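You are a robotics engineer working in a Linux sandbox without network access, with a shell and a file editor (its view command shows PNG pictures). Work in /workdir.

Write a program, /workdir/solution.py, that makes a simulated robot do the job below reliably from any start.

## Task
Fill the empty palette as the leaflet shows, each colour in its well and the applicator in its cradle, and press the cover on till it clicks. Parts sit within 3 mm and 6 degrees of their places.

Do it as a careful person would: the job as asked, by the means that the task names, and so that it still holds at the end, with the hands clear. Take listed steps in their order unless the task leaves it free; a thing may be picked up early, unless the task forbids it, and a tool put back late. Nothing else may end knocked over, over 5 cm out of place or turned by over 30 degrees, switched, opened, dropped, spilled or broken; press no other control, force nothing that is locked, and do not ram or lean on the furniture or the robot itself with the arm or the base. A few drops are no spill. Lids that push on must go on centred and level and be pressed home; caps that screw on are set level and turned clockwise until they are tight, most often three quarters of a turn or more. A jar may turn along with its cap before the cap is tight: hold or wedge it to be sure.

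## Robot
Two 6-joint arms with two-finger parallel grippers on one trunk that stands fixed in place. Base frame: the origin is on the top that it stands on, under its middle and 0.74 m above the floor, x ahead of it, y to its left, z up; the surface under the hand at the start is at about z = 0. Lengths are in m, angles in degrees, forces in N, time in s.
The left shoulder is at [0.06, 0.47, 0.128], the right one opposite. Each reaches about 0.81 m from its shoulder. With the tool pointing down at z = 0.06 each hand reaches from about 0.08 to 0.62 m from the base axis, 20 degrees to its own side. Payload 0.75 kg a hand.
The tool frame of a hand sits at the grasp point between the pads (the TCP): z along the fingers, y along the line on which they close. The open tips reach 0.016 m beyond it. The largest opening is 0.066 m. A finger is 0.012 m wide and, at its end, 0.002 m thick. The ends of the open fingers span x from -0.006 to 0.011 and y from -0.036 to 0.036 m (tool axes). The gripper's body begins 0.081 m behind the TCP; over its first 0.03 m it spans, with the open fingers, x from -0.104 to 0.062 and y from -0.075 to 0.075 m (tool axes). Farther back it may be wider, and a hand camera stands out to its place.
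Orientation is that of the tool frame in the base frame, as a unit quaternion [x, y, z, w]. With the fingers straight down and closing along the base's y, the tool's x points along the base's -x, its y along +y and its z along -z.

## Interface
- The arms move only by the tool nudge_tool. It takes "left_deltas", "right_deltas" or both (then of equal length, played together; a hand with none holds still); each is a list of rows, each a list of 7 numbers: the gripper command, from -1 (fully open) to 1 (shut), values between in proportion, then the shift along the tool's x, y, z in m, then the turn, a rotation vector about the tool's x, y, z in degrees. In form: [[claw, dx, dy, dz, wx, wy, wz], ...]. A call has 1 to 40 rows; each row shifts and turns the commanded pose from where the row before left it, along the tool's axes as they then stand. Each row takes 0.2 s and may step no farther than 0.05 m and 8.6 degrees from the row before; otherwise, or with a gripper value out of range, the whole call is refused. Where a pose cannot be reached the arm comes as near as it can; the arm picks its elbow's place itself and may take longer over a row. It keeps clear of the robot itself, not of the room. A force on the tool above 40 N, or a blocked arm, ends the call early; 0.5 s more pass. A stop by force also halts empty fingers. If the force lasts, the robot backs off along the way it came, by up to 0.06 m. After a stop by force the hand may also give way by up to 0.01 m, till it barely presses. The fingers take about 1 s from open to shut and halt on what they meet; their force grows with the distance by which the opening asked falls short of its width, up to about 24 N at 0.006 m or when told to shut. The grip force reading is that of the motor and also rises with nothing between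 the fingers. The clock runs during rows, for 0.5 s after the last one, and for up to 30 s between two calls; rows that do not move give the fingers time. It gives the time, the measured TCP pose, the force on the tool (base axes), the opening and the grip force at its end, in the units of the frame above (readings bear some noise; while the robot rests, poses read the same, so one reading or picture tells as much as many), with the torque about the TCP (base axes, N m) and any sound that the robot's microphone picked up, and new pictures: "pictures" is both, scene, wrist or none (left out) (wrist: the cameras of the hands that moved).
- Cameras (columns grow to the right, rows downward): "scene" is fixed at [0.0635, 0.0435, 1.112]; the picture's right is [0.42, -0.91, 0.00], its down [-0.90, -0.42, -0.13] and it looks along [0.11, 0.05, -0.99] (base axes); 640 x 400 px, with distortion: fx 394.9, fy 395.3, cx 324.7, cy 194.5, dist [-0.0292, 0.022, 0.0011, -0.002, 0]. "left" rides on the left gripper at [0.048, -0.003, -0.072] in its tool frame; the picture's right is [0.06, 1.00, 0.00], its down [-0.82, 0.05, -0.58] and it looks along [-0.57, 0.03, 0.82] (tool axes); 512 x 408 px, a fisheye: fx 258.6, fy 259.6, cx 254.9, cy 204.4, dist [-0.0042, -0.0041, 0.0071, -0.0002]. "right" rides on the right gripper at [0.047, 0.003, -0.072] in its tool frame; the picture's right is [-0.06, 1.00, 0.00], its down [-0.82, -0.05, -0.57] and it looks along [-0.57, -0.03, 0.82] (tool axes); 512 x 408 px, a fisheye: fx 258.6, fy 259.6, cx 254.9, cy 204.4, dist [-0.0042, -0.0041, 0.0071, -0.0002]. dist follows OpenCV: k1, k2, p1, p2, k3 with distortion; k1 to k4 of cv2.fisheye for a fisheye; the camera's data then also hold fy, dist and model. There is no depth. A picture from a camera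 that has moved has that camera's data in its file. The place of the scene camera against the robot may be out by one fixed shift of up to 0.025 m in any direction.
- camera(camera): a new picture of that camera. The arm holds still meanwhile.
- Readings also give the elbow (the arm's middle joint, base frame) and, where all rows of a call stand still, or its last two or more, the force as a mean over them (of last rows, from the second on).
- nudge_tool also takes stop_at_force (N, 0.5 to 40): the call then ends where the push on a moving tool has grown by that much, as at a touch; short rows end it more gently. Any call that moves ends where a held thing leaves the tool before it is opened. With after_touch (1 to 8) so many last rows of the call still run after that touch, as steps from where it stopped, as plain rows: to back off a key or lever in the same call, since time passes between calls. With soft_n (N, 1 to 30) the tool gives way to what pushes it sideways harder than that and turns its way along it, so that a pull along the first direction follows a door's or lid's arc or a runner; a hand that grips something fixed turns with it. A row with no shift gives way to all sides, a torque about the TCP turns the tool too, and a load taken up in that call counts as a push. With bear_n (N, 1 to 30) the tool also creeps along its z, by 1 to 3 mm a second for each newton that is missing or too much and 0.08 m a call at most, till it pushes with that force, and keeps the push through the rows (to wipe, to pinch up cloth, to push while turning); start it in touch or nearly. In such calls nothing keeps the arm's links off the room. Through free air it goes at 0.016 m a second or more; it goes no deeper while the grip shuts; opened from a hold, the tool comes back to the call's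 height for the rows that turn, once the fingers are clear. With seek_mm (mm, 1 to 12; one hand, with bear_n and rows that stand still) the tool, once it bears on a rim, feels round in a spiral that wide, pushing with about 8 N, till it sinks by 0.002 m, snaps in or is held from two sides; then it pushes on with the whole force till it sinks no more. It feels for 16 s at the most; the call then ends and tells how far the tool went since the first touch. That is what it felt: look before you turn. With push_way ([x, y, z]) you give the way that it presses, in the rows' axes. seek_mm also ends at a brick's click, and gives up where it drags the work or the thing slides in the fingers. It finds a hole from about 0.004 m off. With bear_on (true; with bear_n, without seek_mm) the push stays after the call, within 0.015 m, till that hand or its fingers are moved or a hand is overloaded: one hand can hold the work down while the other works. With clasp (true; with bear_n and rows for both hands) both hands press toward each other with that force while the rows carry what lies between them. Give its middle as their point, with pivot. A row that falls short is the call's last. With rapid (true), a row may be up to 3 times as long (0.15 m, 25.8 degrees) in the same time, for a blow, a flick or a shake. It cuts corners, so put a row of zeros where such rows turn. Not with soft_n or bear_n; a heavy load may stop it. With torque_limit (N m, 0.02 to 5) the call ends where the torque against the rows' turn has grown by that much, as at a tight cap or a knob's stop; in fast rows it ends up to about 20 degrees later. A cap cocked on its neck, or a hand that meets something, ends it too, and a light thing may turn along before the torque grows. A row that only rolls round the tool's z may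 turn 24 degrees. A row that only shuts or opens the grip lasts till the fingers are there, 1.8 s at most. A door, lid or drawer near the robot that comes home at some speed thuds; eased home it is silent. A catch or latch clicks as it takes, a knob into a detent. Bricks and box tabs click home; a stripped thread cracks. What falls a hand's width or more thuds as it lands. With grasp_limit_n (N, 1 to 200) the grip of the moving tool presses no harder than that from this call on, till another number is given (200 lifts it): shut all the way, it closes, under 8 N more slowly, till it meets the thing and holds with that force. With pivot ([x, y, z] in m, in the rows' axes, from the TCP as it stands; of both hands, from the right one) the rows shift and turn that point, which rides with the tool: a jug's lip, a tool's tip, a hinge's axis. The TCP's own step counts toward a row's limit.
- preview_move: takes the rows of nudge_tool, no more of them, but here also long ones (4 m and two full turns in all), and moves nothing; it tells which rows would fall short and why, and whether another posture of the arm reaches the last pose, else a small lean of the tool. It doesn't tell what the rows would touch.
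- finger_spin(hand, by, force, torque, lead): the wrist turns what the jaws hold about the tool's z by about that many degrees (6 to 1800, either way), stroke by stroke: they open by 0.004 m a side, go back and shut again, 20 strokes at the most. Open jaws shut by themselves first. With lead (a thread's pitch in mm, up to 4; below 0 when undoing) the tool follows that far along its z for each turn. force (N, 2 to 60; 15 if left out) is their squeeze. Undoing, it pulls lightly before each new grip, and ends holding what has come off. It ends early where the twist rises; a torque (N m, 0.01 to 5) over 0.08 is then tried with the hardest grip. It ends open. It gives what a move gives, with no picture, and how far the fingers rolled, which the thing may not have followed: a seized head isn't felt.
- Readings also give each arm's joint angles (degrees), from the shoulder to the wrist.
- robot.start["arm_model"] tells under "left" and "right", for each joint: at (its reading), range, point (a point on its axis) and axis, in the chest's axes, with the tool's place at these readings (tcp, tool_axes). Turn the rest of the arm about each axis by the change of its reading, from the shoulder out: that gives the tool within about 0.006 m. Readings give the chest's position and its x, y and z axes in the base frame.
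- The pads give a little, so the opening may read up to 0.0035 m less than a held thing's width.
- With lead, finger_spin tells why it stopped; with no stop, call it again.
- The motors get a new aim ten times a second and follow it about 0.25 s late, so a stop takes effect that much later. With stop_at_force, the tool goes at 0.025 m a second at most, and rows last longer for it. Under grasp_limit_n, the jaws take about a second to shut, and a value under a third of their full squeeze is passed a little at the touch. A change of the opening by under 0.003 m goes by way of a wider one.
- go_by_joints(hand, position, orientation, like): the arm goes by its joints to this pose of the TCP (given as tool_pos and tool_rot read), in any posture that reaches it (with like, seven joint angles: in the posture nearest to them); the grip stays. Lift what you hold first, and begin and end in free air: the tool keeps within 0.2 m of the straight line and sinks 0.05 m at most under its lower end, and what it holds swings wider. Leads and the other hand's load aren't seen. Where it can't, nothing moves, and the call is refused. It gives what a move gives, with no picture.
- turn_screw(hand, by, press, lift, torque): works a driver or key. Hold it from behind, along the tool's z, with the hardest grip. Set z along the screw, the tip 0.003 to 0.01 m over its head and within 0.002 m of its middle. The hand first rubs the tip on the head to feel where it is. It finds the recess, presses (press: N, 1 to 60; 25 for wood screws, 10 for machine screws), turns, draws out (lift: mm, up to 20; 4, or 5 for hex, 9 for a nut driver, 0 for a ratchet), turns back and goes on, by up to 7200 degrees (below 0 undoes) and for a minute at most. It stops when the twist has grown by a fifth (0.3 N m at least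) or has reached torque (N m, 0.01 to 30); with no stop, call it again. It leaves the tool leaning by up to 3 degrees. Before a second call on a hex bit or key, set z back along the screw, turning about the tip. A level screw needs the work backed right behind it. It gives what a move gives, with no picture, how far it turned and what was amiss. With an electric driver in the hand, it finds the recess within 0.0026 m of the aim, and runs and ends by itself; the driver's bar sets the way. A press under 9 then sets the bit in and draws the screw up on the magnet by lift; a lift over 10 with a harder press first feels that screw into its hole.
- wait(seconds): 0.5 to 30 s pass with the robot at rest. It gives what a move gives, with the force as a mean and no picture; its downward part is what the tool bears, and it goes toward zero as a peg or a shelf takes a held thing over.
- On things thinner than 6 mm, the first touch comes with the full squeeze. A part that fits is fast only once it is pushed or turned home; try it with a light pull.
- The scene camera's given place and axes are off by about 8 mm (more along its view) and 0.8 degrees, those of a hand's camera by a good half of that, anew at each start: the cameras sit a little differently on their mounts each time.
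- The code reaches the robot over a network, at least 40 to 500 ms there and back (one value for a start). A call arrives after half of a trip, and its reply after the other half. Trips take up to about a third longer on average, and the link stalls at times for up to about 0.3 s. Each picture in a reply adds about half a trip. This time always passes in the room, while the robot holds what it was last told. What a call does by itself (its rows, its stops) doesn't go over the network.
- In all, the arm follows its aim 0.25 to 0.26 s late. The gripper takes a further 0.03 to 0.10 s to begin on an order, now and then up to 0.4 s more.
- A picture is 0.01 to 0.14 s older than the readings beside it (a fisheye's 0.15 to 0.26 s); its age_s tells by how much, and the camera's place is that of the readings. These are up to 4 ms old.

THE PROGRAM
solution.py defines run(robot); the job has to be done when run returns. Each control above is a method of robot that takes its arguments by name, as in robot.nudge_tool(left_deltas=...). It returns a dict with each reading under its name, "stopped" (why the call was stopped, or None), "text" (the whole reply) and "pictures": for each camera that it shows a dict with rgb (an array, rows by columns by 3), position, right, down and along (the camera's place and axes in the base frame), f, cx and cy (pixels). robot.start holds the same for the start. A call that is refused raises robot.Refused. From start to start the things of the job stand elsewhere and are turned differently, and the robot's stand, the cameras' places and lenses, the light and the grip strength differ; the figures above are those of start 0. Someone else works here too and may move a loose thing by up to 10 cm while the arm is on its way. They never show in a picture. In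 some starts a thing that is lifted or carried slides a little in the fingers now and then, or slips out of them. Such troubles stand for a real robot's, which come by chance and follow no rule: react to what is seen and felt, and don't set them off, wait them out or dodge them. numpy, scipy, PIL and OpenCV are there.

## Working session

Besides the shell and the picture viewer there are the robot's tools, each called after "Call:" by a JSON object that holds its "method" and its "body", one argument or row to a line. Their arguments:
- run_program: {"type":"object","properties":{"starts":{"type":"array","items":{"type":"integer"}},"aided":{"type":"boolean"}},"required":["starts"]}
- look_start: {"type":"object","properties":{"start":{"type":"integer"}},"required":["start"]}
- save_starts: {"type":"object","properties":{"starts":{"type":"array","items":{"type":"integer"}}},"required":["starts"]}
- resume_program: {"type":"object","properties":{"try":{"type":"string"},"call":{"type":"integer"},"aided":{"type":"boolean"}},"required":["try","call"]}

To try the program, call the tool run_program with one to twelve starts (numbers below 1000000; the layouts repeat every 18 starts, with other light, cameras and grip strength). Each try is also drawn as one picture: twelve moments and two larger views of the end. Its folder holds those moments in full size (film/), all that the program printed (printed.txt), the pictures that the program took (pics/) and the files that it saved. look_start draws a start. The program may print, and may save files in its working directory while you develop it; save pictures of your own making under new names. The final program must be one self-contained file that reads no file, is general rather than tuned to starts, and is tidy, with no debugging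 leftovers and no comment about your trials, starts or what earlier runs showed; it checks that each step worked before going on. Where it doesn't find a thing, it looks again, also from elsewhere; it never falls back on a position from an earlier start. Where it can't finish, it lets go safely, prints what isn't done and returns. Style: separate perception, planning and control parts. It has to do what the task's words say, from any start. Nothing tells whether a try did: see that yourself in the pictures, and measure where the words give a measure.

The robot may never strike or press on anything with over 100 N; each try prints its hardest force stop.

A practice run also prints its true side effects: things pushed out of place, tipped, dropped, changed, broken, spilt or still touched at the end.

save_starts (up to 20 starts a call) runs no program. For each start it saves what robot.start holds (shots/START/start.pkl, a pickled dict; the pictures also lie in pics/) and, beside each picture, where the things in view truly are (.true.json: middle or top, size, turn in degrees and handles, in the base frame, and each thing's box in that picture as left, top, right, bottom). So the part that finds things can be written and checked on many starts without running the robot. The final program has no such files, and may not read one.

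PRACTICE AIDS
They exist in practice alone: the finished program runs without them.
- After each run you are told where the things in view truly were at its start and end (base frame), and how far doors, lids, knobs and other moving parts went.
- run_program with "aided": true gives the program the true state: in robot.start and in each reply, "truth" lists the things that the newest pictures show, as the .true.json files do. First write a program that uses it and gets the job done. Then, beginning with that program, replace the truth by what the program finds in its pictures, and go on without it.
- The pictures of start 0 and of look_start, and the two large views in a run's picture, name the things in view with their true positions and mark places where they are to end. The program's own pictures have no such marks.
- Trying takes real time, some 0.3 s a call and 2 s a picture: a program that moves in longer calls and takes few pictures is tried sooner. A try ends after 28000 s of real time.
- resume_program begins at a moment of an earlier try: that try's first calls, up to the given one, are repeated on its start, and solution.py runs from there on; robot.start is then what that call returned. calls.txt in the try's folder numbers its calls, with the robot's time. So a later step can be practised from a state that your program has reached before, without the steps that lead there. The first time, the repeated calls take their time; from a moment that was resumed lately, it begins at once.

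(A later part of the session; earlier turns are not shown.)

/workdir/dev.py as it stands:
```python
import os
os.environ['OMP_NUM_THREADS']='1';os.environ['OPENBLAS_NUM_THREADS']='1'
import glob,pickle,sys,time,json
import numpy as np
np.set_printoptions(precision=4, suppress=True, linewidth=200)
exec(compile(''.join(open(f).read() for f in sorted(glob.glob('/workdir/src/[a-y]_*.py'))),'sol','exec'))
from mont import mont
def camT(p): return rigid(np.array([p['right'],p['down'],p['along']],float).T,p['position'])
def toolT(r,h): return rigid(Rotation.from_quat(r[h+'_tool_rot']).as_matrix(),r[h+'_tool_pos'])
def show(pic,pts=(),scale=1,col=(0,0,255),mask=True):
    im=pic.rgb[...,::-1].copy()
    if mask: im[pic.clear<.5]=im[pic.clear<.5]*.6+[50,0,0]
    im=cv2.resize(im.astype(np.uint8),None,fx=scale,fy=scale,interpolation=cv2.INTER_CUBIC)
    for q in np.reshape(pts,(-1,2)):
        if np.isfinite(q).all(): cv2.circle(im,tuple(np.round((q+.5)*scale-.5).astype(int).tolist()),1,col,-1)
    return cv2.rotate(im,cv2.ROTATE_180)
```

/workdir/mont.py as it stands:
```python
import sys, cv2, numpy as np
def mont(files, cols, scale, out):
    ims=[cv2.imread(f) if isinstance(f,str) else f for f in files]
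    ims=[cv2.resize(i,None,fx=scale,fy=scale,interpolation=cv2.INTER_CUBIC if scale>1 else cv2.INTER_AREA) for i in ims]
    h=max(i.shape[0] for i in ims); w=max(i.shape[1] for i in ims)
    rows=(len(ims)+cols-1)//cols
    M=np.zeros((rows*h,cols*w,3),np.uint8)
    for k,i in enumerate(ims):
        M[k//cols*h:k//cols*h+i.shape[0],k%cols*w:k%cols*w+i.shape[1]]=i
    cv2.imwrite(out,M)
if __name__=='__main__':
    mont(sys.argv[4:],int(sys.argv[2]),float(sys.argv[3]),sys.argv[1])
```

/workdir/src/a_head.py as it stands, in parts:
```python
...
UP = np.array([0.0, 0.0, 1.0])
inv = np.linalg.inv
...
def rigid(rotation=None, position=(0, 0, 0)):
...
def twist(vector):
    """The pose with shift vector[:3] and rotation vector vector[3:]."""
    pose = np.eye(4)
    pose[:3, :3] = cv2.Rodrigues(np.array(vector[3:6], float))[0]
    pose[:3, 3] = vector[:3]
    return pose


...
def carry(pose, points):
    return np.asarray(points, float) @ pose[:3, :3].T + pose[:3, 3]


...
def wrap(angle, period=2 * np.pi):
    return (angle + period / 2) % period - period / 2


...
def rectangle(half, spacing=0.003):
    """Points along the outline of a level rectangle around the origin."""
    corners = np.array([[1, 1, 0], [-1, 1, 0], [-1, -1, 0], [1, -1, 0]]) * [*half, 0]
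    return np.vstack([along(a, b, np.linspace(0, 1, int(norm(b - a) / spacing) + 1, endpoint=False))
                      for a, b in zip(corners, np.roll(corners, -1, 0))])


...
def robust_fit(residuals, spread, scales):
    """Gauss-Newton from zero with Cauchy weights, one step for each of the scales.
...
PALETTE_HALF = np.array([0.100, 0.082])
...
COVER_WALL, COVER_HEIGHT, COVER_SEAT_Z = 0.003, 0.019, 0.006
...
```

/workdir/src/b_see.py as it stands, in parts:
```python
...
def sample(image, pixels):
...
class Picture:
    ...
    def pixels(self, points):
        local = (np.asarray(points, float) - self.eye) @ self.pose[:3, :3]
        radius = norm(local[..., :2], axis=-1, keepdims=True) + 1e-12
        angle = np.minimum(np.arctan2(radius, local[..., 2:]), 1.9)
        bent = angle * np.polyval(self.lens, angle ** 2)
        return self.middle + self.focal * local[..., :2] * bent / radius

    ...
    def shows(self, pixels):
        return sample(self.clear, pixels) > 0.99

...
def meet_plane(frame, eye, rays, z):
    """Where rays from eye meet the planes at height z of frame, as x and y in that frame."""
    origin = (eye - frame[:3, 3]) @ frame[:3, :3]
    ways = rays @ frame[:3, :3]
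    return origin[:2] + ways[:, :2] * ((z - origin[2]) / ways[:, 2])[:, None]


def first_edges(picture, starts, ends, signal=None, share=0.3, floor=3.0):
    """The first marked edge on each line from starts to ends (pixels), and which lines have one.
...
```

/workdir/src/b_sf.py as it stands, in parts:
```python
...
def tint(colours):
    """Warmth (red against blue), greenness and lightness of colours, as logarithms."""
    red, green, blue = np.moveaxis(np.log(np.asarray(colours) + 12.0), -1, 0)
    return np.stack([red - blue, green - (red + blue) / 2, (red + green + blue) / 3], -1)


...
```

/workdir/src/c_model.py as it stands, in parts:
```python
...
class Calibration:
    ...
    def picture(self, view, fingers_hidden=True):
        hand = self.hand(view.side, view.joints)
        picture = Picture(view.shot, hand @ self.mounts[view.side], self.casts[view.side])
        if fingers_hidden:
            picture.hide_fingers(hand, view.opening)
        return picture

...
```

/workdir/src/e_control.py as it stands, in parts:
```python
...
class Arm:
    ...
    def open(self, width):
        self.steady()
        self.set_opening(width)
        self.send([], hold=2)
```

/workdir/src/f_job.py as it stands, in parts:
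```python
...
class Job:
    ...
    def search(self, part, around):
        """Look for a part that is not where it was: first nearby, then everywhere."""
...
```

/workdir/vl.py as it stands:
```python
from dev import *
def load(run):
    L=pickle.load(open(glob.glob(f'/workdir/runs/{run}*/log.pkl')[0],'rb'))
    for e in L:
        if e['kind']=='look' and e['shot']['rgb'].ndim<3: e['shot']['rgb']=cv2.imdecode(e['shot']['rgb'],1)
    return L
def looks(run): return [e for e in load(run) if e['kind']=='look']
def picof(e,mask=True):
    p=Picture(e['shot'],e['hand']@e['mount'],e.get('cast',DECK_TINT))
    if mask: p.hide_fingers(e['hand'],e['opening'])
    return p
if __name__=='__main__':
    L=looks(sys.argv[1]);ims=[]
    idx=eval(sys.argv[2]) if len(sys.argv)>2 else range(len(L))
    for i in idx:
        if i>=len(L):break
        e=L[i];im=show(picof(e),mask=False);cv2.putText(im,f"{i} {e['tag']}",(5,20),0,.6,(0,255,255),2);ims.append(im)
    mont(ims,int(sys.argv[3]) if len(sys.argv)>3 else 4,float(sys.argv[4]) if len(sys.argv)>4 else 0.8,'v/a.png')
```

View /workdir/v/a.png

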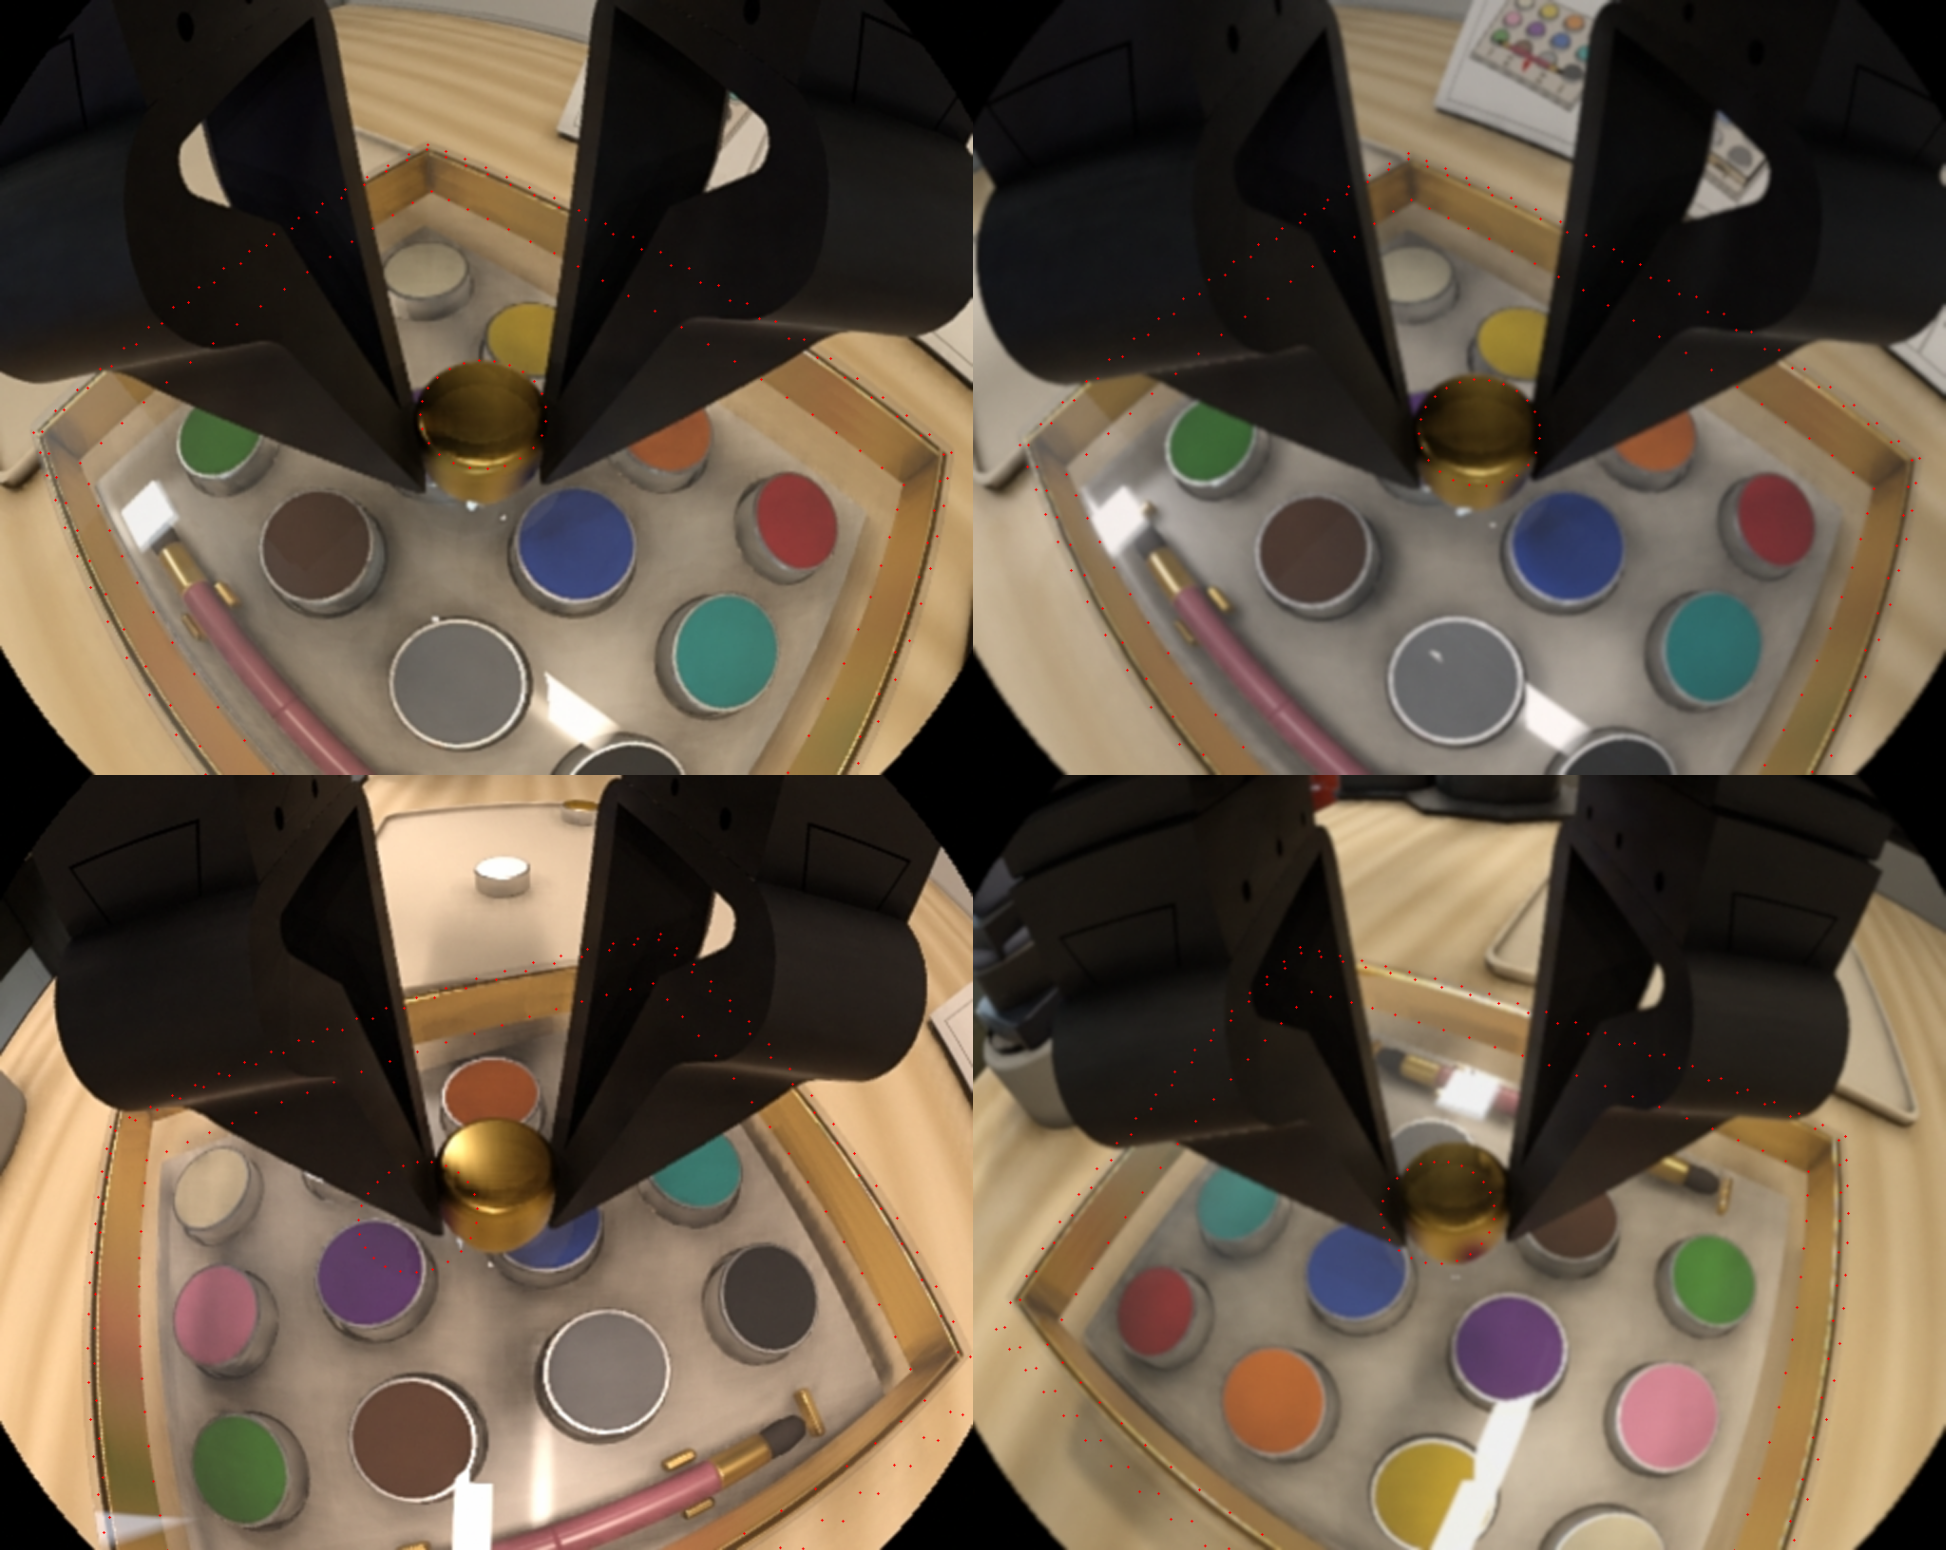

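```bash
cd /workdir; cat > m3.py <<'E'
from vl import *
np.set_printoptions(precision=1,suppress=True)
for s in eval(sys.argv[1]):
    L=load(s);on=False;n=0;print(s)
    for e in L:
        if e['kind']!='send': continue
        r=e['reply'];side=e['side']
        if 0.018<r[side+'_opening']<0.024 and 'seat' in e['tag'] or 'press_cover' in e['tag']:
            T={t['name']:t for t in r.get('truth') or []}
            if 'clear palette cover' not in T or 'empty palette' not in T: continue
            c,p=T['clear palette cover'],T['empty palette']
            if c['centre'][2]>0.05: continue
            print(f"{r['t']:.1f} {e['tag'][:18]:18s}",'true',(np.array(c['centre'])-p['centre'])[:2]*1e3,'z',c['centre'][2]*1e3-20,c['foot_top_z'],'yaw',wrap(c['yaw']-p['yaw'],180),'pal',np.array(p['centre'][:2])*1e3,'hand',e['hand'][:3,3]*1e3,'F',r[side+'_wrist_force'],'SNAP' if 'snap' in r['text'] else '')
            if 'snap' in r['text']: break
E
python m3.py "['016_start7','016_start6','016_start4','016_start2']"
```

```text
016_start7
771.1 view<view<seat     true [4. 1.] z 24.0 [0.022, 0.067] yaw 0.0 pal [345. -68.] hand [349.4 -68.2  63.7] F [0.8, 0.8, 0.3] 
772.3 go<seat<install    true [1. 1.] z 21.0 [0.02, 0.063] yaw 0.0 pal [345. -68.] hand [346.6 -67.7  61.1] F [-0.4, -0.3, 0.0] 
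773.4 go<seat<install    true [1. 4.] z 23.0 [0.022, 0.063] yaw 0.0 pal [345. -68.] hand [347.1 -65.3  62.2] F [-2.0, -1.9, -1.3] 
774.4 go<seat<install    true [0. 2.] z 21.0 [0.02, 0.062] yaw 0.0 pal [345. -68.] hand [346.4 -66.9  60.4] F [3.7, 4.5, -2.5] 
776.6 lower<press_cover< true [1. 3.] z 11.0 [0.011, 0.052] yaw 0.0 pal [345. -68.] hand [347.2 -65.7  50.7] F [-0.1, 1.0, 3.8] 
777.9 push<press_cover<s true [1. 4.] z 10.0 [0.005, 0.054] yaw 0.0 pal [345. -68.] hand [347.3 -65.1  49.1] F [-0.7, 1.7, 5.0] 
779.1 push<press_cover<s true [0. 4.] z 8.0 [0.005, 0.052] yaw 0.0 pal [346. -68.] hand [346.5 -64.9  47.5] F [-3.9, -2.4, 8.3] 
780.3 push<press_cover<s true [0. 4.] z 8.0 [0.005, 0.052] yaw 0.0 pal [346. -68.] hand [346.5 -64.9  47.5] F [-2.8, -1.8, 15.0] 
781.5 push<press_cover<s true [0. 3.] z 8.0 [0.005, 0.052] yaw 0.0 pal [346. -67.] hand [346.5 -64.9  47.1] F [-4.6, -4.1, 19.4] 
782.8 push<press_cover<s true [0. 3.] z 8.0 [0.005, 0.052] yaw 0.0 pal [346. -67.] hand [346.6 -64.7  47.4] F [-5.9, -6.5, 23.6] 
784.0 push<press_cover<s true [0. 3.] z 8.0 [0.005, 0.052] yaw 0.0 pal [346. -67.] hand [346.7 -64.6  47.5] F [-6.6, -6.3, 26.1] 
790.0 view<view<seat     true [3. 2.] z 24.0 [0.023, 0.066] yaw 0.0 pal [346. -67.] hand [348.9 -66.9  63.1] F [3.4, 4.8, -1.8] 
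791.3 go<seat<install    true [ 1. -1.] z 23.0 [0.022, 0.064] yaw 0.0 pal [346. -67.] hand [347.5 -69.   61.7] F [3.9, 5.0, -2.6] 
792.3 go<seat<install    true [0. 1.] z 22.0 [0.022, 0.062] yaw 0.0 pal [346. -67.] hand [347.2 -67.3  60.8] F [-3.5, -3.9, -1.0] 
793.3 go<seat<install    true [2. 0.] z 22.0 [0.021, 0.062] yaw 0.0 pal [346. -67.] hand [348.1 -68.3  60.8] F [-2.2, -2.5, -1.3] 
795.6 lower<press_cover< true [0. 0.] z 6.0 [0.005, 0.047] yaw 0.0 pal [346. -67.] hand [346.2 -68.4  45.5] F [0.2, 0.5, 0.2] 
796.8 push<press_cover<s true [0. 0.] z 5.0 [0.005, 0.045] yaw 0.0 pal [346. -67.] hand [346.5 -68.7  44.5] F [-0.5, -0.9, 7.3] SNAP
016_start6
674.3 view<view<seat     true [2. 1.] z 22.0 [0.02, 0.064] yaw -1.0 pal [344. -68.] hand [346.6 -68.8  64.3] F [0.4, 0.4, -0.1] 
676.8 lower<press_cover< true [5. 1.] z 11.0 [0.01, 0.052] yaw 0.0 pal [344. -68.] hand [349.2 -69.2  52.6] F [0.7, 0.2, 10.8] 
678.0 push<press_cover<s true [6. 0.] z 8.0 [0.005, 0.052] yaw -1.0 pal [344. -68.] hand [349.8 -70.2  50.2] F [0.3, -1.3, 7.0] 
679.2 push<press_cover<s true [6. 0.] z 8.0 [0.005, 0.052] yaw 0.0 pal [344. -68.] hand [350.  -70.1  50.1] F [-1.6, -3.2, 14.4] 
680.4 push<press_cover<s true [6. 0.] z 8.0 [0.005, 0.052] yaw 0.0 pal [344. -68.] hand [349.7 -70.4  49.5] F [-2.2, -3.5, 16.5] 
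681.7 push<press_cover<s true [6. 1.] z 8.0 [0.005, 0.052] yaw 0.0 pal [344. -68.] hand [349.8 -70.3  49.4] F [-2.5, -6.0, 20.4] 
682.9 push<press_cover<s true [6. 1.] z 8.0 [0.005, 0.052] yaw 0.0 pal [344. -68.] hand [350.  -70.1  49.7] F [-4.4, -7.1, 24.3] 
684.1 push<press_cover<s true [6. 0.] z 8.0 [0.005, 0.052] yaw 0.0 pal [344. -67.] hand [350.2 -69.9  49.2] F [-6.5, -8.6, 28.6] 
690.0 view<view<seat     true [2. 1.] z 20.0 [0.019, 0.061] yaw 0.0 pal [344. -68.] hand [344.7 -69.9  61. ] F [3.6, 4.9, -2.7] 
691.2 go<seat<install    true [1. 2.] z 22.0 [0.021, 0.063] yaw 0.0 pal [344. -68.] hand [344.3 -69.   63.8] F [3.8, 5.1, -2.3] 
693.5 lower<press_cover< true [1. 2.] z 10.0 [0.01, 0.051] yaw 0.0 pal [344. -68.] hand [343.6 -69.1  51.9] F [-1.5, 0.2, 9.9] 
694.7 push<press_cover<s true [1. 2.] z 10.0 [0.006, 0.054] yaw 0.0 pal [344. -68.] hand [344.1 -68.8  51.3] F [-0.6, 0.5, 4.4] 
695.9 push<press_cover<s true [0. 0.] z 5.0 [0.005, 0.045] yaw 0.0 pal [344. -68.] hand [343.5 -70.5  46.7] F [-2.1, -3.8, 13.5] SNAP
016_start4
658.2 view<view<seat     true [0. 0.] z 23.0 [0.022, 0.065] yaw 0.0 pal [247. -21.] hand [247.1 -22.6  66.4] F [-0.2, 0.7, -1.0] 
660.6 lower<press_cover< true [0. 0.] z 7.0 [0.005, 0.048] yaw 0.0 pal [247. -21.] hand [247.  -21.9  50.4] F [-0.4, -0.9, 2.0] 
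661.8 push<press_cover<s true [0. 0.] z 5.0 [0.005, 0.045] yaw 0.0 pal [247. -21.] hand [246.7 -21.8  48.3] F [-1.0, -1.2, 7.9] SNAP
016_start2
776.8 view<view<seat     true [ 2. -3.] z 23.0 [0.021, 0.066] yaw 0.0 pal [362. -84.] hand [361.7 -85.   59.7] F [2.6, 4.3, -2.0] 
778.0 go<seat<install    true [ 1. -2.] z 23.0 [0.021, 0.065] yaw 0.0 pal [362. -84.] hand [360.7 -85.1  60.5] F [-3.5, -4.9, -2.8] 
779.1 go<seat<install    true [ 1. -1.] z 23.0 [0.021, 0.066] yaw 0.0 pal [362. -84.] hand [360.2 -83.5  59.9] F [-0.8, -1.4, -0.2] 
780.1 go<seat<install    true [ 0. -1.] z 22.0 [0.02, 0.063] yaw 0.0 pal [362. -84.] hand [359.9 -83.3  58.8] F [-2.5, -4.5, -2.3] 
782.4 lower<press_cover< true [0. 0.] z 6.0 [0.006, 0.046] yaw 0.0 pal [362. -84.] hand [359.4 -81.8  43.4] F [-0.3, -1.3, 1.2] 
783.7 push<press_cover<s true [0. 0.] z 5.0 [0.005, 0.045] yaw 0.0 pal [362. -84.] hand [359.6 -82.9  41.7] F [0.8, -1.6, 9.2] SNAP
```

```bash
cd /workdir; cat > m4.py <<'E'
from vl import *
np.set_printoptions(precision=2,suppress=True)
L=[e for e in load(sys.argv[1]) if e['kind']=='send']
t0,t1=float(sys.argv[2]),float(sys.argv[3])
for a,e in zip(L,L[1:]):
    if t0<=e['reply']['t']<=t1:
        d=np.degrees
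        print(f"{e['reply']['t']:.1f} {e['tag'][:10]:10s} dcmd",d(e['cmd']-a['cmd']),'dq',d(e['q']-a['q']),'q-cmd',d(e['q']-e['cmd'])[:3],'sag',d(e['sag'])[:3],'play',d(e['play'])[:3],e['hand'][:3,3]*1e3)
E
python m4.py 016_start6 668 679;python m4.py 016_start7 765 778
```

```text
668.5 rise<pick< dcmd [ 0.   -3.13 -2.27  0.    4.81  0.  ] dq [-0.01 -2.51 -1.9   0.    4.59  0.06] q-cmd [-0.17  0.94  0.64] sag [-0.16  0.31  0.28] play [0.28 0.59 0.36] [ 350.53 -373.88   67.38]
672.1 view<view< dcmd [ 36.07  32.54 -49.35   0.    17.92  35.73] dq [ 35.91  31.49 -49.51  -0.6   18.32  36.02] q-cmd [-0.33 -0.11  0.49] sag [-0.16  0.35  0.28] play [0.28 0.59 0.36] [345.96 -71.52  78.43]
674.3 view<view< dcmd [ 0.05  1.22  1.42 -0.14 -2.02  0.  ] dq [ 0.21  1.21  0.72 -0.3  -2.1   0.41] q-cmd [-0.17 -0.13 -0.21] sag [-0.05  0.48  0.14] play [0.28 0.59 0.36] [346.58 -68.82  64.3 ]
676.8 lower<pres dcmd [-0.73  1.22  1.21  0.5  -2.2  -0.38] dq [-0.41  0.8   0.87  0.31 -1.98 -0.64] q-cmd [ 0.15 -0.54 -0.55] sag [0.12 0.46 0.15] play [0.28 0.59 0.36] [349.16 -69.21  52.63]
678.0 push<press dcmd [ 0.    0.27  0.34 -0.   -0.6   0.  ] dq [-0.2  -0.02  0.53  0.19 -0.64  0.02] q-cmd [-0.05 -0.83 -0.36] sag [0.12 0.46 0.15] play [0.28 0.59 0.36] [349.78 -70.24  50.16]
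765.2 rise<pick< dcmd [ 0.   -3.01 -2.11  0.    4.36  0.  ] dq [-0.09 -2.48 -1.32  0.31  4.2  -0.01] q-cmd [-0.1   0.47  1.08] sag [-0.01 -0.06  0.26] play [0.26 0.56 0.37] [ 364.04 -365.72   62.33]
768.8 view<view< dcmd [ 35.47  29.6  -46.5    0.    17.78  42.64] dq [ 35.    28.71 -47.    -0.9   18.03  42.59] q-cmd [-0.57 -0.43  0.58] sag [-0.01 -0.09  0.67] play [0.26 0.56 0.37] [352.58 -71.74  77.64]
771.1 view<view< dcmd [ 0.35  0.98  1.86  0.35 -2.19  0.  ] dq [ 0.5   1.    0.97  0.08 -1.97  0.4 ] q-cmd [-0.42 -0.41 -0.31] sag [-0.31  0.13  0.26] play [0.26 0.56 0.37] [349.36 -68.16  63.69]
772.3 go<seat<in dcmd [ 0.    0.05  0.09  0.53  0.   -0.59] dq [ 0.1  -0.02  0.56  0.49 -0.46  0.13] q-cmd [-0.31 -0.48  0.16] sag [-0.16  0.15  0.13] play [0.26 0.56 0.42] [346.58 -67.72  61.09]
773.4 go<seat<in dcmd [-0.49  0.07 -1.2   0.1   0.16 -0.31] dq [-0.    0.41 -0.92  0.3   0.53 -0.41] q-cmd [ 0.18 -0.14  0.44] sag [-0.16  0.08  0.53] play [0.26 0.56 0.42] [347.09 -65.31  62.15]
774.4 go<seat<in dcmd [-0.08 -1.43  1.13  0.    0.    0.  ] dq [-0.01 -0.08  0.49 -0.07 -0.19 -0.02] q-cmd [ 0.25  1.21 -0.2 ] sag [-0.1   0.42  0.15] play [0.28 0.56 0.33] [346.37 -66.86  60.44]
776.6 lower<pres dcmd [-0.1   2.1   1.53  0.   -2.77  0.  ] dq [-0.01  0.18  1.62  0.01 -2.82 -0.19] q-cmd [ 0.34 -0.71 -0.1 ] sag [-0.03  0.59  0.14] play [0.28 0.62 0.34] [347.22 -65.75  50.66]
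777.9 push<press dcmd [-0.    0.27  0.34  0.   -0.61 -0.  ] dq [ 0.    0.03  0.26  0.09 -0.55 -0.12] q-cmd [ 0.34 -0.95 -0.18] sag [-0.03  0.59  0.14] play [0.28 0.62 0.34] [347.31 -65.14  49.13]
```

```bash
cd /workdir; sed -n 3,16p runs/016_start6/printed.txt | cut -c1-200; cat > m5.py <<'E'
import re,glob,numpy as np,sys
R=[]
for f in sorted(glob.glob(f'runs/{sys.argv[1]}*/printed.txt')):
    for b in open(f).read().split('\n\n'):
        n=r'\s*(-?[\d.]+)'
        s=re.findall(rf'size dz \[{n}{n}\s*\]',b);t=re.search(rf'tri dz{n}',b);h=re.findall(rf'held \[{n}{n}{n}\s*\] d [\d.]+\s+true \[{n}{n}{n}\s*\] tilt (\d+)',b)
        if len(s)==2 and t and h and 'pan at' in b:
            h=np.array(h[-1],float);tri=float(t[1]);R.append([tri-(h[5]-h[2]-h[6]*.26),tri,*map(float,s[0]),*map(float,s[1])])
R=np.array(R);np.set_printoptions(precision=1,suppress=True,linewidth=200)
print(len(R),'true mean/sd',R[:,0].mean(),R[:,0].std())
def ev(n,e): d=e-R[:,0];print(n,f'{d.mean():.2f} sd {d.std():.2f}',np.percentile(d,[0,5,95,100]))
ev('zero',0*R[:,0])
for i,n in enumerate(['tri','s1a','s1b','s2a','s2b']): ev(n,R[:,i+1])
ev('med',np.median([0*R[:,0],R[:,1],R[:,4]],0));ev('.6tri',.6*R[:,1]);ev('mix',.45*R[:,1]+.35*R[:,4])
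print(np.linalg.lstsq(np.c_[R[:,1:],np.ones(len(R))],R[:,0],rcond=None)[0].round(2).tolist())
E
python m5.py 016
```

```text
[88s #16] the cream pan at [551.8 227.   13. ] left t-20 d-8.5 turn90 spin75 c2.3 
    size dz [4.2 5.4]    size dz [2.3 3.2]    tri dz 0.5 slopes 0.59 0.05
    grasp err [-1.2  0.1 -1.1] crept [2.4 0.4 2.5] opening 0.0274
    held [ 1.3  0.  13.2] d 0.0  true [ 0.2  0.5 13.7] tilt 1
    held [ 1.3  0.  13.2] d 0.0  true [ 1.4 -1.2 12.4] tilt 1
    hover [-0.6 -0.   9.7] pressed [-0.1  0.  -0.9 -0.1  0.1  0.2] [-1.3, -0.1, 2.0]
    seated #21 [-0.2  0.3  0.2  0.1  0.6  0. ] 0.16 TRUE [-1.   0.7] [0.007, 0.02] tilt 0

[126s #21] the yellow pan at [367.1 401.4  13. ] left t-20 d-8.5 turn0 spin180 c2.1 
    size dz [1.7 2. ]    size dz [-0.4 -0.2]    tri dz 0.8 slopes 0.66 0.07
    grasp err [-1.   0.1 -0.5] crept [-0.6 -0.2  0.2] opening 0.028
    held [ 2.5  0.1 10.6] d 0.2  true [ 2.7 -0.9  9.2] tilt 0
    held [ 2.5  0.1 10.6] d 0.0  true [ 3.3 -0.2  9.4] tilt 0
    hover [0.3 0.3 8.6] pressed [ 0.  -0.3 -0.8  0.2 -0.2  0.1] [1.1, -0.3, 6.7]
66 true mean/sd 0.11181818181818158 1.146123782371654
zero -0.11 sd 1.15 [-2.9 -2.1  1.8  2.2]
tri 0.01 sd 1.28 [-4.4 -1.5  1.9  2.4]
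s1a -2.21 sd 3.42 [-8.1 -6.6  3.8  8.1]
s1b -0.97 sd 3.64 [-6.6 -5.9  4.6  9.2]
s2a -1.80 sd 1.33 [-4.1 -3.9  0.7  1.9]
s2b -1.33 sd 1.56 [-3.9 -3.5  1.9  2.7]
med -0.33 sd 1.03 [-2.9 -1.6  1.3  1.9]
.6tri -0.04 sd 1.07 [-3.8 -1.5  1.7  2. ]
mix -0.65 sd 0.86 [-2.5 -2.   0.7  1.4]
[0.04, 0.1, -0.07, 1.23, -0.79, 1.35]
```

```bash
cd /workdir; cat > m6.py <<'E'
from dev import *
from vl import picof
D=pickle.load(open('covers.pkl','rb'))
def fit(picture, guess, spread, reaches, way,blur=.8,kl=0,share=.45,out=1,piv=0.):
    half = PALETTE_HALF - COVER_WALL
    outline = rectangle(half, 0.004)
    outline = outline[np.min(np.abs(outline[:, :2]) / half, 1) < 0.85]
    normals = np.sign(outline) * (np.abs(outline) > [*(half - 1e-6), 1])
    offsets = np.sum(outline * normals, 1)
    pose = guess;P=rigid(None,piv*UP);Pi=inv(P)
    for reach in reaches:
        gold = 100 * tint(cv2.GaussianBlur(picture.rgb, (0, 0), blur if reach>.005 else .8))@np.float32([1,0,-kl])
        inside = normals @ carry(inv(pose), picture.eye) < offsets
        heights = np.where(inside, 0.0, COVER_HEIGHT)
        starts, ends = (picture.pixels(carry(pose, outline + heights[:, None] * UP + end * normals))
                        for end in (min(reach,out), -reach))
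        found, valid = first_edges(picture, starts, ends, way * gold, share=share, floor=4.0/max(1,blur*(reach>.005)))
        if valid.sum() < 25:
            return None
        rays = picture.rays(found[valid])
        def misfit(x):
            met = meet_plane(pose @P@ twist(x)@Pi, picture.eye, rays, heights[valid])
            return np.sum(met * normals[valid, :2], 1) - offsets[valid]
        x, error, _ = robust_fit(misfit, spread, np.geomspace(reach / 2, max(reach / 10, 0.0006), 5))
        pose = pose @P@ twist(x)@Pi
    fitting = normals[valid][np.abs(error) < 0.0015]
    expected = np.sum(picture.shows(starts) & picture.shows(ends))
    return pose if len(fitting) > 0.6 * expected and np.abs(fitting[:, :2]).sum(0).min() >= 6 else None
S=[]
for s,K in D.items():
    prev=None
    for e in K:
        if e['closed'] or e['in_hand'] is None or not e['tag'].startswith('seat'): prev=None if e['in_hand'] is None else prev;continue
        prev=e['in_hand'] if prev is None else prev
        S.append((s,e['n'],picof(e),e['hand'],prev))
C=rectangle(PALETTE_HALF,.5)
def dist(a,b): return np.abs(carry(a,C)-carry(b,C))[:,:2].max()*1e3
P=rigid(None,.03*UP)
sp=[0.002]*3+[0.05]*3
ref=[fit(p,h@g,sp,(.008,.004,.004),-1,kl=.5,out=.004,piv=.03) for s,n,p,h,g in S]
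if __name__=='__main__':
  print([(s,n,None if r is None else (carry(inv(h)@r,.03*UP)*1e3).round(1).tolist()) for (s,n,p,h,g),r in zip(S,ref)])
  for kw in eval(sys.argv[1]):
    rng=np.random.default_rng(0);E=[];kw=dict(kw);R=kw.pop('R',(.008,.004));spr=kw.pop('sp',sp)
    for (s,n,p,h,g),r in zip(S,ref):
        if r is None: continue
        for k in range(8):
            f=fit(p,r@P@twist(rng.normal(size=6)*[.0015,.0015,.002,.025,.025,.015])@inv(P),spr,R,-1,**kw)
            E.append(np.nan if f is None else dist(f,r))
    E=np.array(E);print(kw,R,'none',np.isnan(E).mean().round(2),'>1',np.mean(E>1).round(2),'>2',np.mean(E>2).round(2),'med',np.nanmedian(E).round(2))
E
python m6.py "[dict(sp=[.004]*3+[.03]*3),dict(piv=.03),dict(piv=.03,out=.004),dict(piv=.03,out=.004,kl=.5),dict(piv=.03,kl=.5,blur=2),dict(piv=.03,out=.004,kl=.5,R=(.01,.006,.003)),dict(piv=.03,out=.005,kl=1,R=(.01,.006,.003)),dict(piv=.03,out=.005,kl=.5,blur=2,R=(.01,.006,.003))]"
```

```text
[(2, 99, [0.2, 0.3, 7.2]), (2, 100, [-4.1, -0.3, 7.9]), (4, 94, [-1.6, 0.1, 12.7]), (4, 95, [-1.8, -0.1, 12.9]), (5, 93, [-1.1, 0.0, 10.1]), (5, 94, [-2.7, -0.3, 10.5]), (5, 95, [-0.4, 0.5, 7.8]), (5, 96, [-1.5, -0.0, 8.2]), (6, 96, [0.7, -0.1, 11.0]), (6, 97, [0.6, -0.4, 11.1]), (6, 98, [-0.2, -0.1, 10.7]), (6, 99, [0.0, -0.5, 11.1]), (7, 104, [-1.5, -0.1, 9.1]), (7, 105, [-0.9, -0.7, 9.7]), (7, 106, [-1.7, -0.1, 8.8]), (7, 107, [-8.2, 4.8, 8.8]), (8, 94, [-0.4, -1.0, 7.5]), (8, 96, [-0.3, -0.7, 7.5]), (8, 97, [-0.9, -0.2, 7.8]), (8, 98, [-2.7, 5.5, 14.6]), (8, 99, [-3.4, 6.3, 14.5]), (8, 104, [1.2, 0.2, 11.0]), (8, 105, [1.1, 0.4, 10.9])]
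{} (0.008, 0.004) none 0.0 >1 0.32 >2 0.27 med 0.47
{'piv': 0.03} (0.008, 0.004) none 0.0 >1 0.27 >2 0.23 med 0.46
{'piv': 0.03, 'out': 0.004} (0.008, 0.004) none 0.02 >1 0.27 >2 0.21 med 0.47
{'piv': 0.03, 'out': 0.004, 'kl': 0.5} (0.008, 0.004) none 0.02 >1 0.22 >2 0.18 med 0.3
{'piv': 0.03, 'kl': 0.5, 'blur': 2} (0.008, 0.004) none 0.0 >1 0.25 >2 0.2 med 0.32
{'piv': 0.03, 'out': 0.004, 'kl': 0.5} (0.01, 0.006, 0.003) none 0.01 >1 0.25 >2 0.23 med 0.26
{'piv': 0.03, 'out': 0.005, 'kl': 1} (0.01, 0.006, 0.003) none 0.01 >1 0.26 >2 0.25 med 0.36
{'piv': 0.03, 'out': 0.005, 'kl': 0.5, 'blur': 2} (0.01, 0.006, 0.003) none 0.0 >1 0.29 >2 0.26 med 0.33
```

```bash
cd /workdir; cat > m7.py <<'E'
from m6 import *
ims=[]
for (s,n,p,h,g),r in zip(S,ref):
    if (s,n) in [(2,100),(7,107),(8,99)]:
        t=tint(cv2.GaussianBlur(p.rgb,(0,0),.8))
        ims.append(show(p,mask=False))
        ims.append(cv2.rotate(cv2.applyColorMap(np.clip(t[...,0]*220,0,255).astype(np.uint8),cv2.COLORMAP_TURBO),cv2.ROTATE_180))
        ims.append(cv2.rotate(cv2.applyColorMap(np.clip((t[...,2]-4)*170,0,255).astype(np.uint8),cv2.COLORMAP_TURBO),cv2.ROTATE_180))
mont(ims,3,1.1,'v/a.png')
E
python m7.py
```

```text
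(no output)
```

View /workdir/v/a.png

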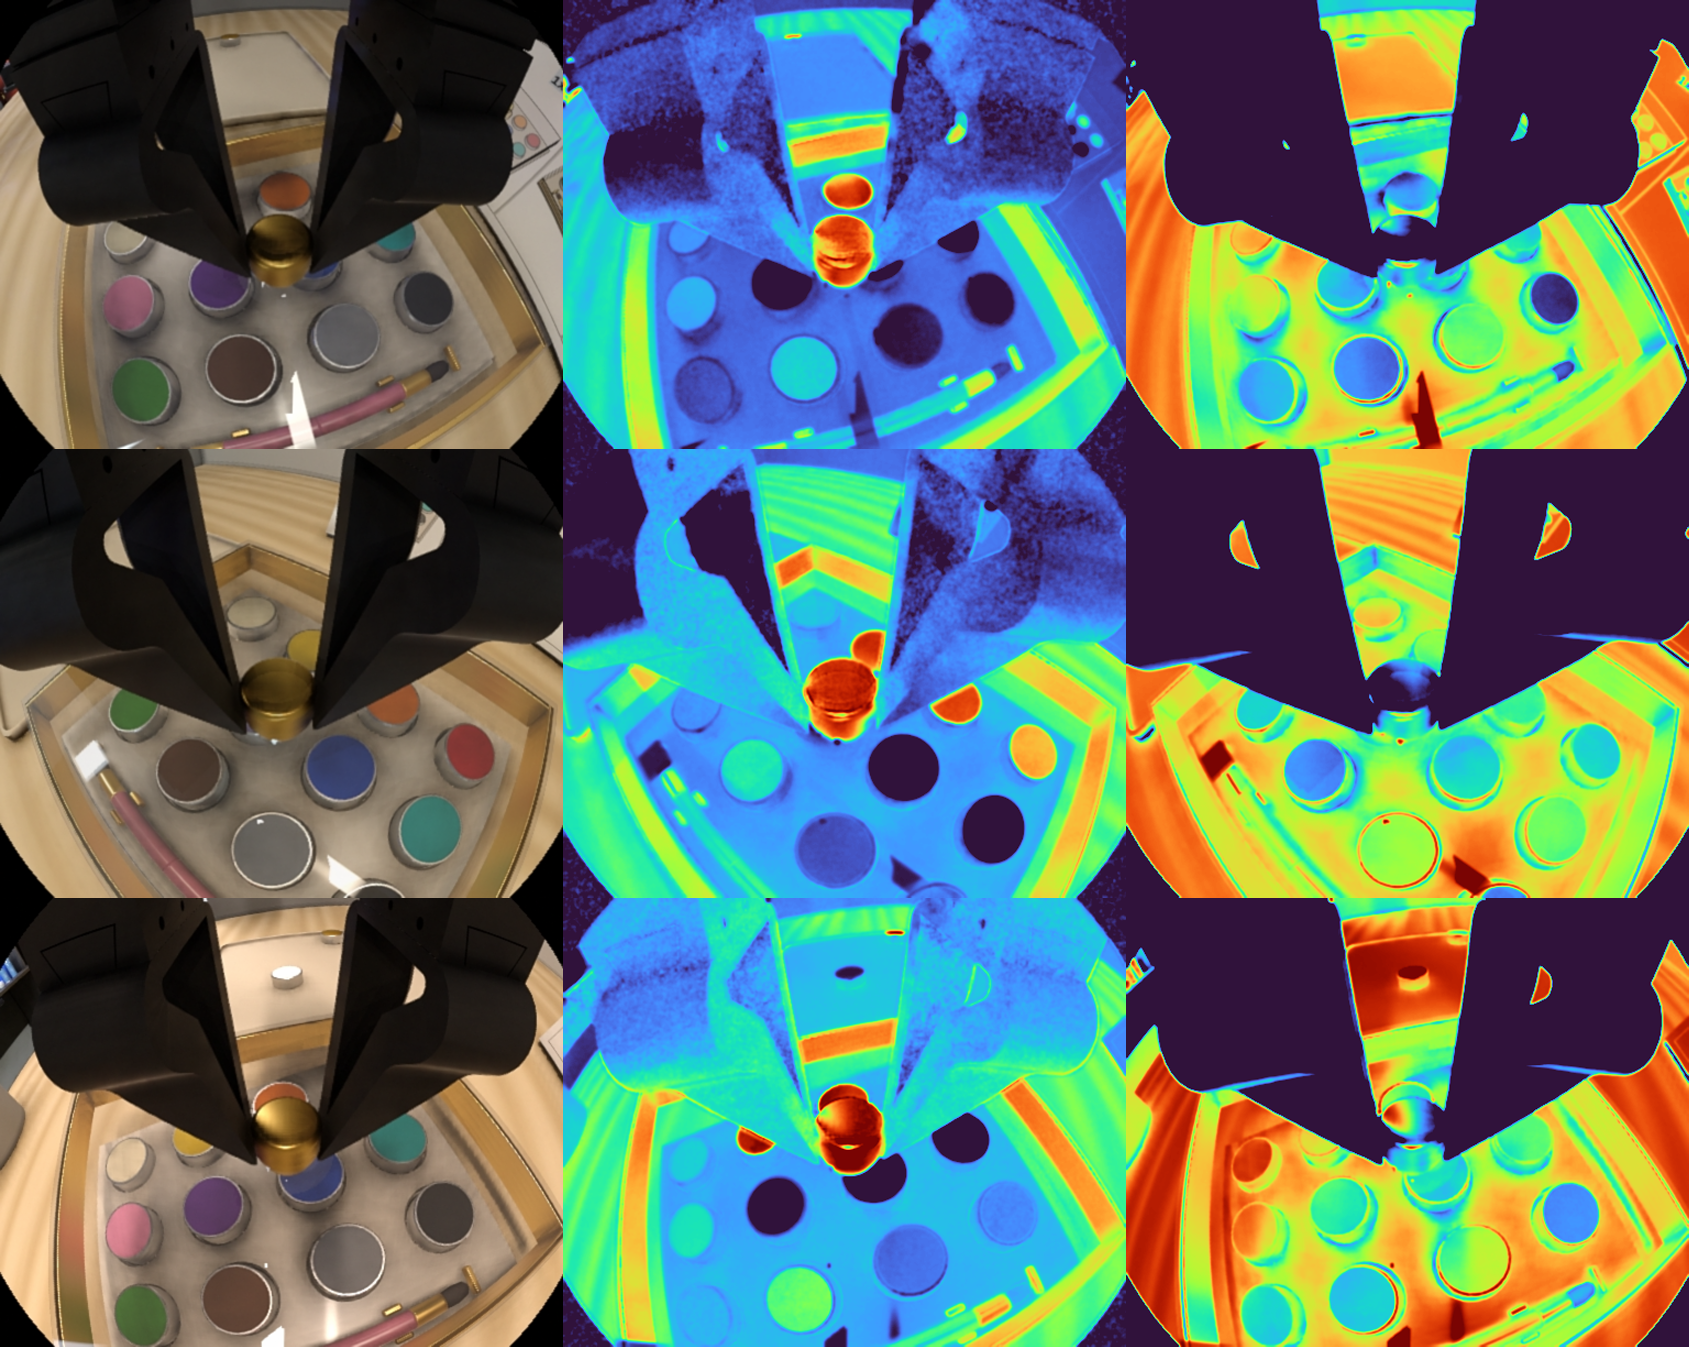

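```bash
cd /workdir; cat > m8.py <<'E'
from m6 import *
from scipy.ndimage import gaussian_filter1d
np.set_printoptions(precision=0,suppress=True,linewidth=220)
half = PALETTE_HALF - COVER_WALL
outline = rectangle(half, 0.004)
outline = outline[np.min(np.abs(outline[:, :2]) / half, 1) < 0.85]
normals = np.sign(outline) * (np.abs(outline) > [*(half - 1e-6), 1])
sl=np.arange(-.004,.0081,.0005);print(sl*1e4)
for (s,n,p,h,g),r in zip(S,ref):
    if (s,n) in [(4,94),(6,97),(7,104),(8,105),(2,99)]:
        gold=100*tint(p.rgb)[...,0]
        for z in (0,COVER_HEIGHT):
            px=p.pixels(carry(r,(outline+z*UP)[:,None]+sl[None,:,None]*normals[:,None]))
            ok=p.shows(px).all(1);print(s,z,sample(gold,px)[ok].mean(0))
E
python m8.py
```

```text
[-40. -35. -30. -25. -20. -15. -10.  -5.   0.   5.  10.  15.  20.  25.  30.  35.  40.  45.  50.  55.  60.  65.  70.  75.  80.]
2 0 [35. 35. 35. 35. 35. 36. 38. 42. 49. 56. 60. 62. 63. 63. 63. 64. 64. 64. 64. 64. 64. 63. 64. 66. 66.]
2 0.019 [63. 63. 63. 63. 61. 57. 53. 52. 55. 57. 51. 41. 34. 31. 30. 30. 30. 31. 31. 31. 31. 31. 31. 30. 30.]
4 0 [32. 32. 33. 34. 36. 37. 41. 47. 56. 65. 71. 74. 75. 76. 76. 76. 76. 76. 76. 76. 76. 76. 76. 76. 76.]
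4 0.019 [71. 70. 69. 66. 62. 57. 51. 48. 48. 47. 41. 34. 30. 29. 29. 29. 29. 28. 28. 28. 28. 28. 28. 28. 28.]
6 0 [23. 23. 23. 23. 25. 27. 30. 36. 42. 49. 54. 58. 60. 60. 61. 61. 62. 62. 62. 62. 63. 63. 63. 63. 63.]
6 0.019 [61. 61. 61. 60. 59. 57. 54. 52. 49. 47. 43. 37. 33. 31. 30. 30. 30. 30. 30. 30. 30. 30. 31. 31. 31.]
7 0 [37. 40. 42. 43. 43. 44. 46. 50. 57. 64. 68. 70. 70. 70. 71. 71. 70. 70. 70. 70. 70. 70. 70. 70. 70.]
7 0.019 [69. 69. 68. 67. 66. 63. 60. 56. 57. 59. 53. 45. 40. 39. 40. 42. 43. 44. 45. 46. 46. 46. 47. 47. 47.]
8 0 [41. 42. 43. 44. 45. 46. 49. 54. 62. 69. 73. 76. 77. 77. 77. 77. 77. 77. 77. 77. 77. 77. 76. 75. 77.]
8 0.019 [77. 77. 77. 76. 74. 69. 61. 60. 69. 77. 70. 57. 48. 45. 43. 44. 44. 44. 44. 45. 46. 47. 47. 47. 47.]
```

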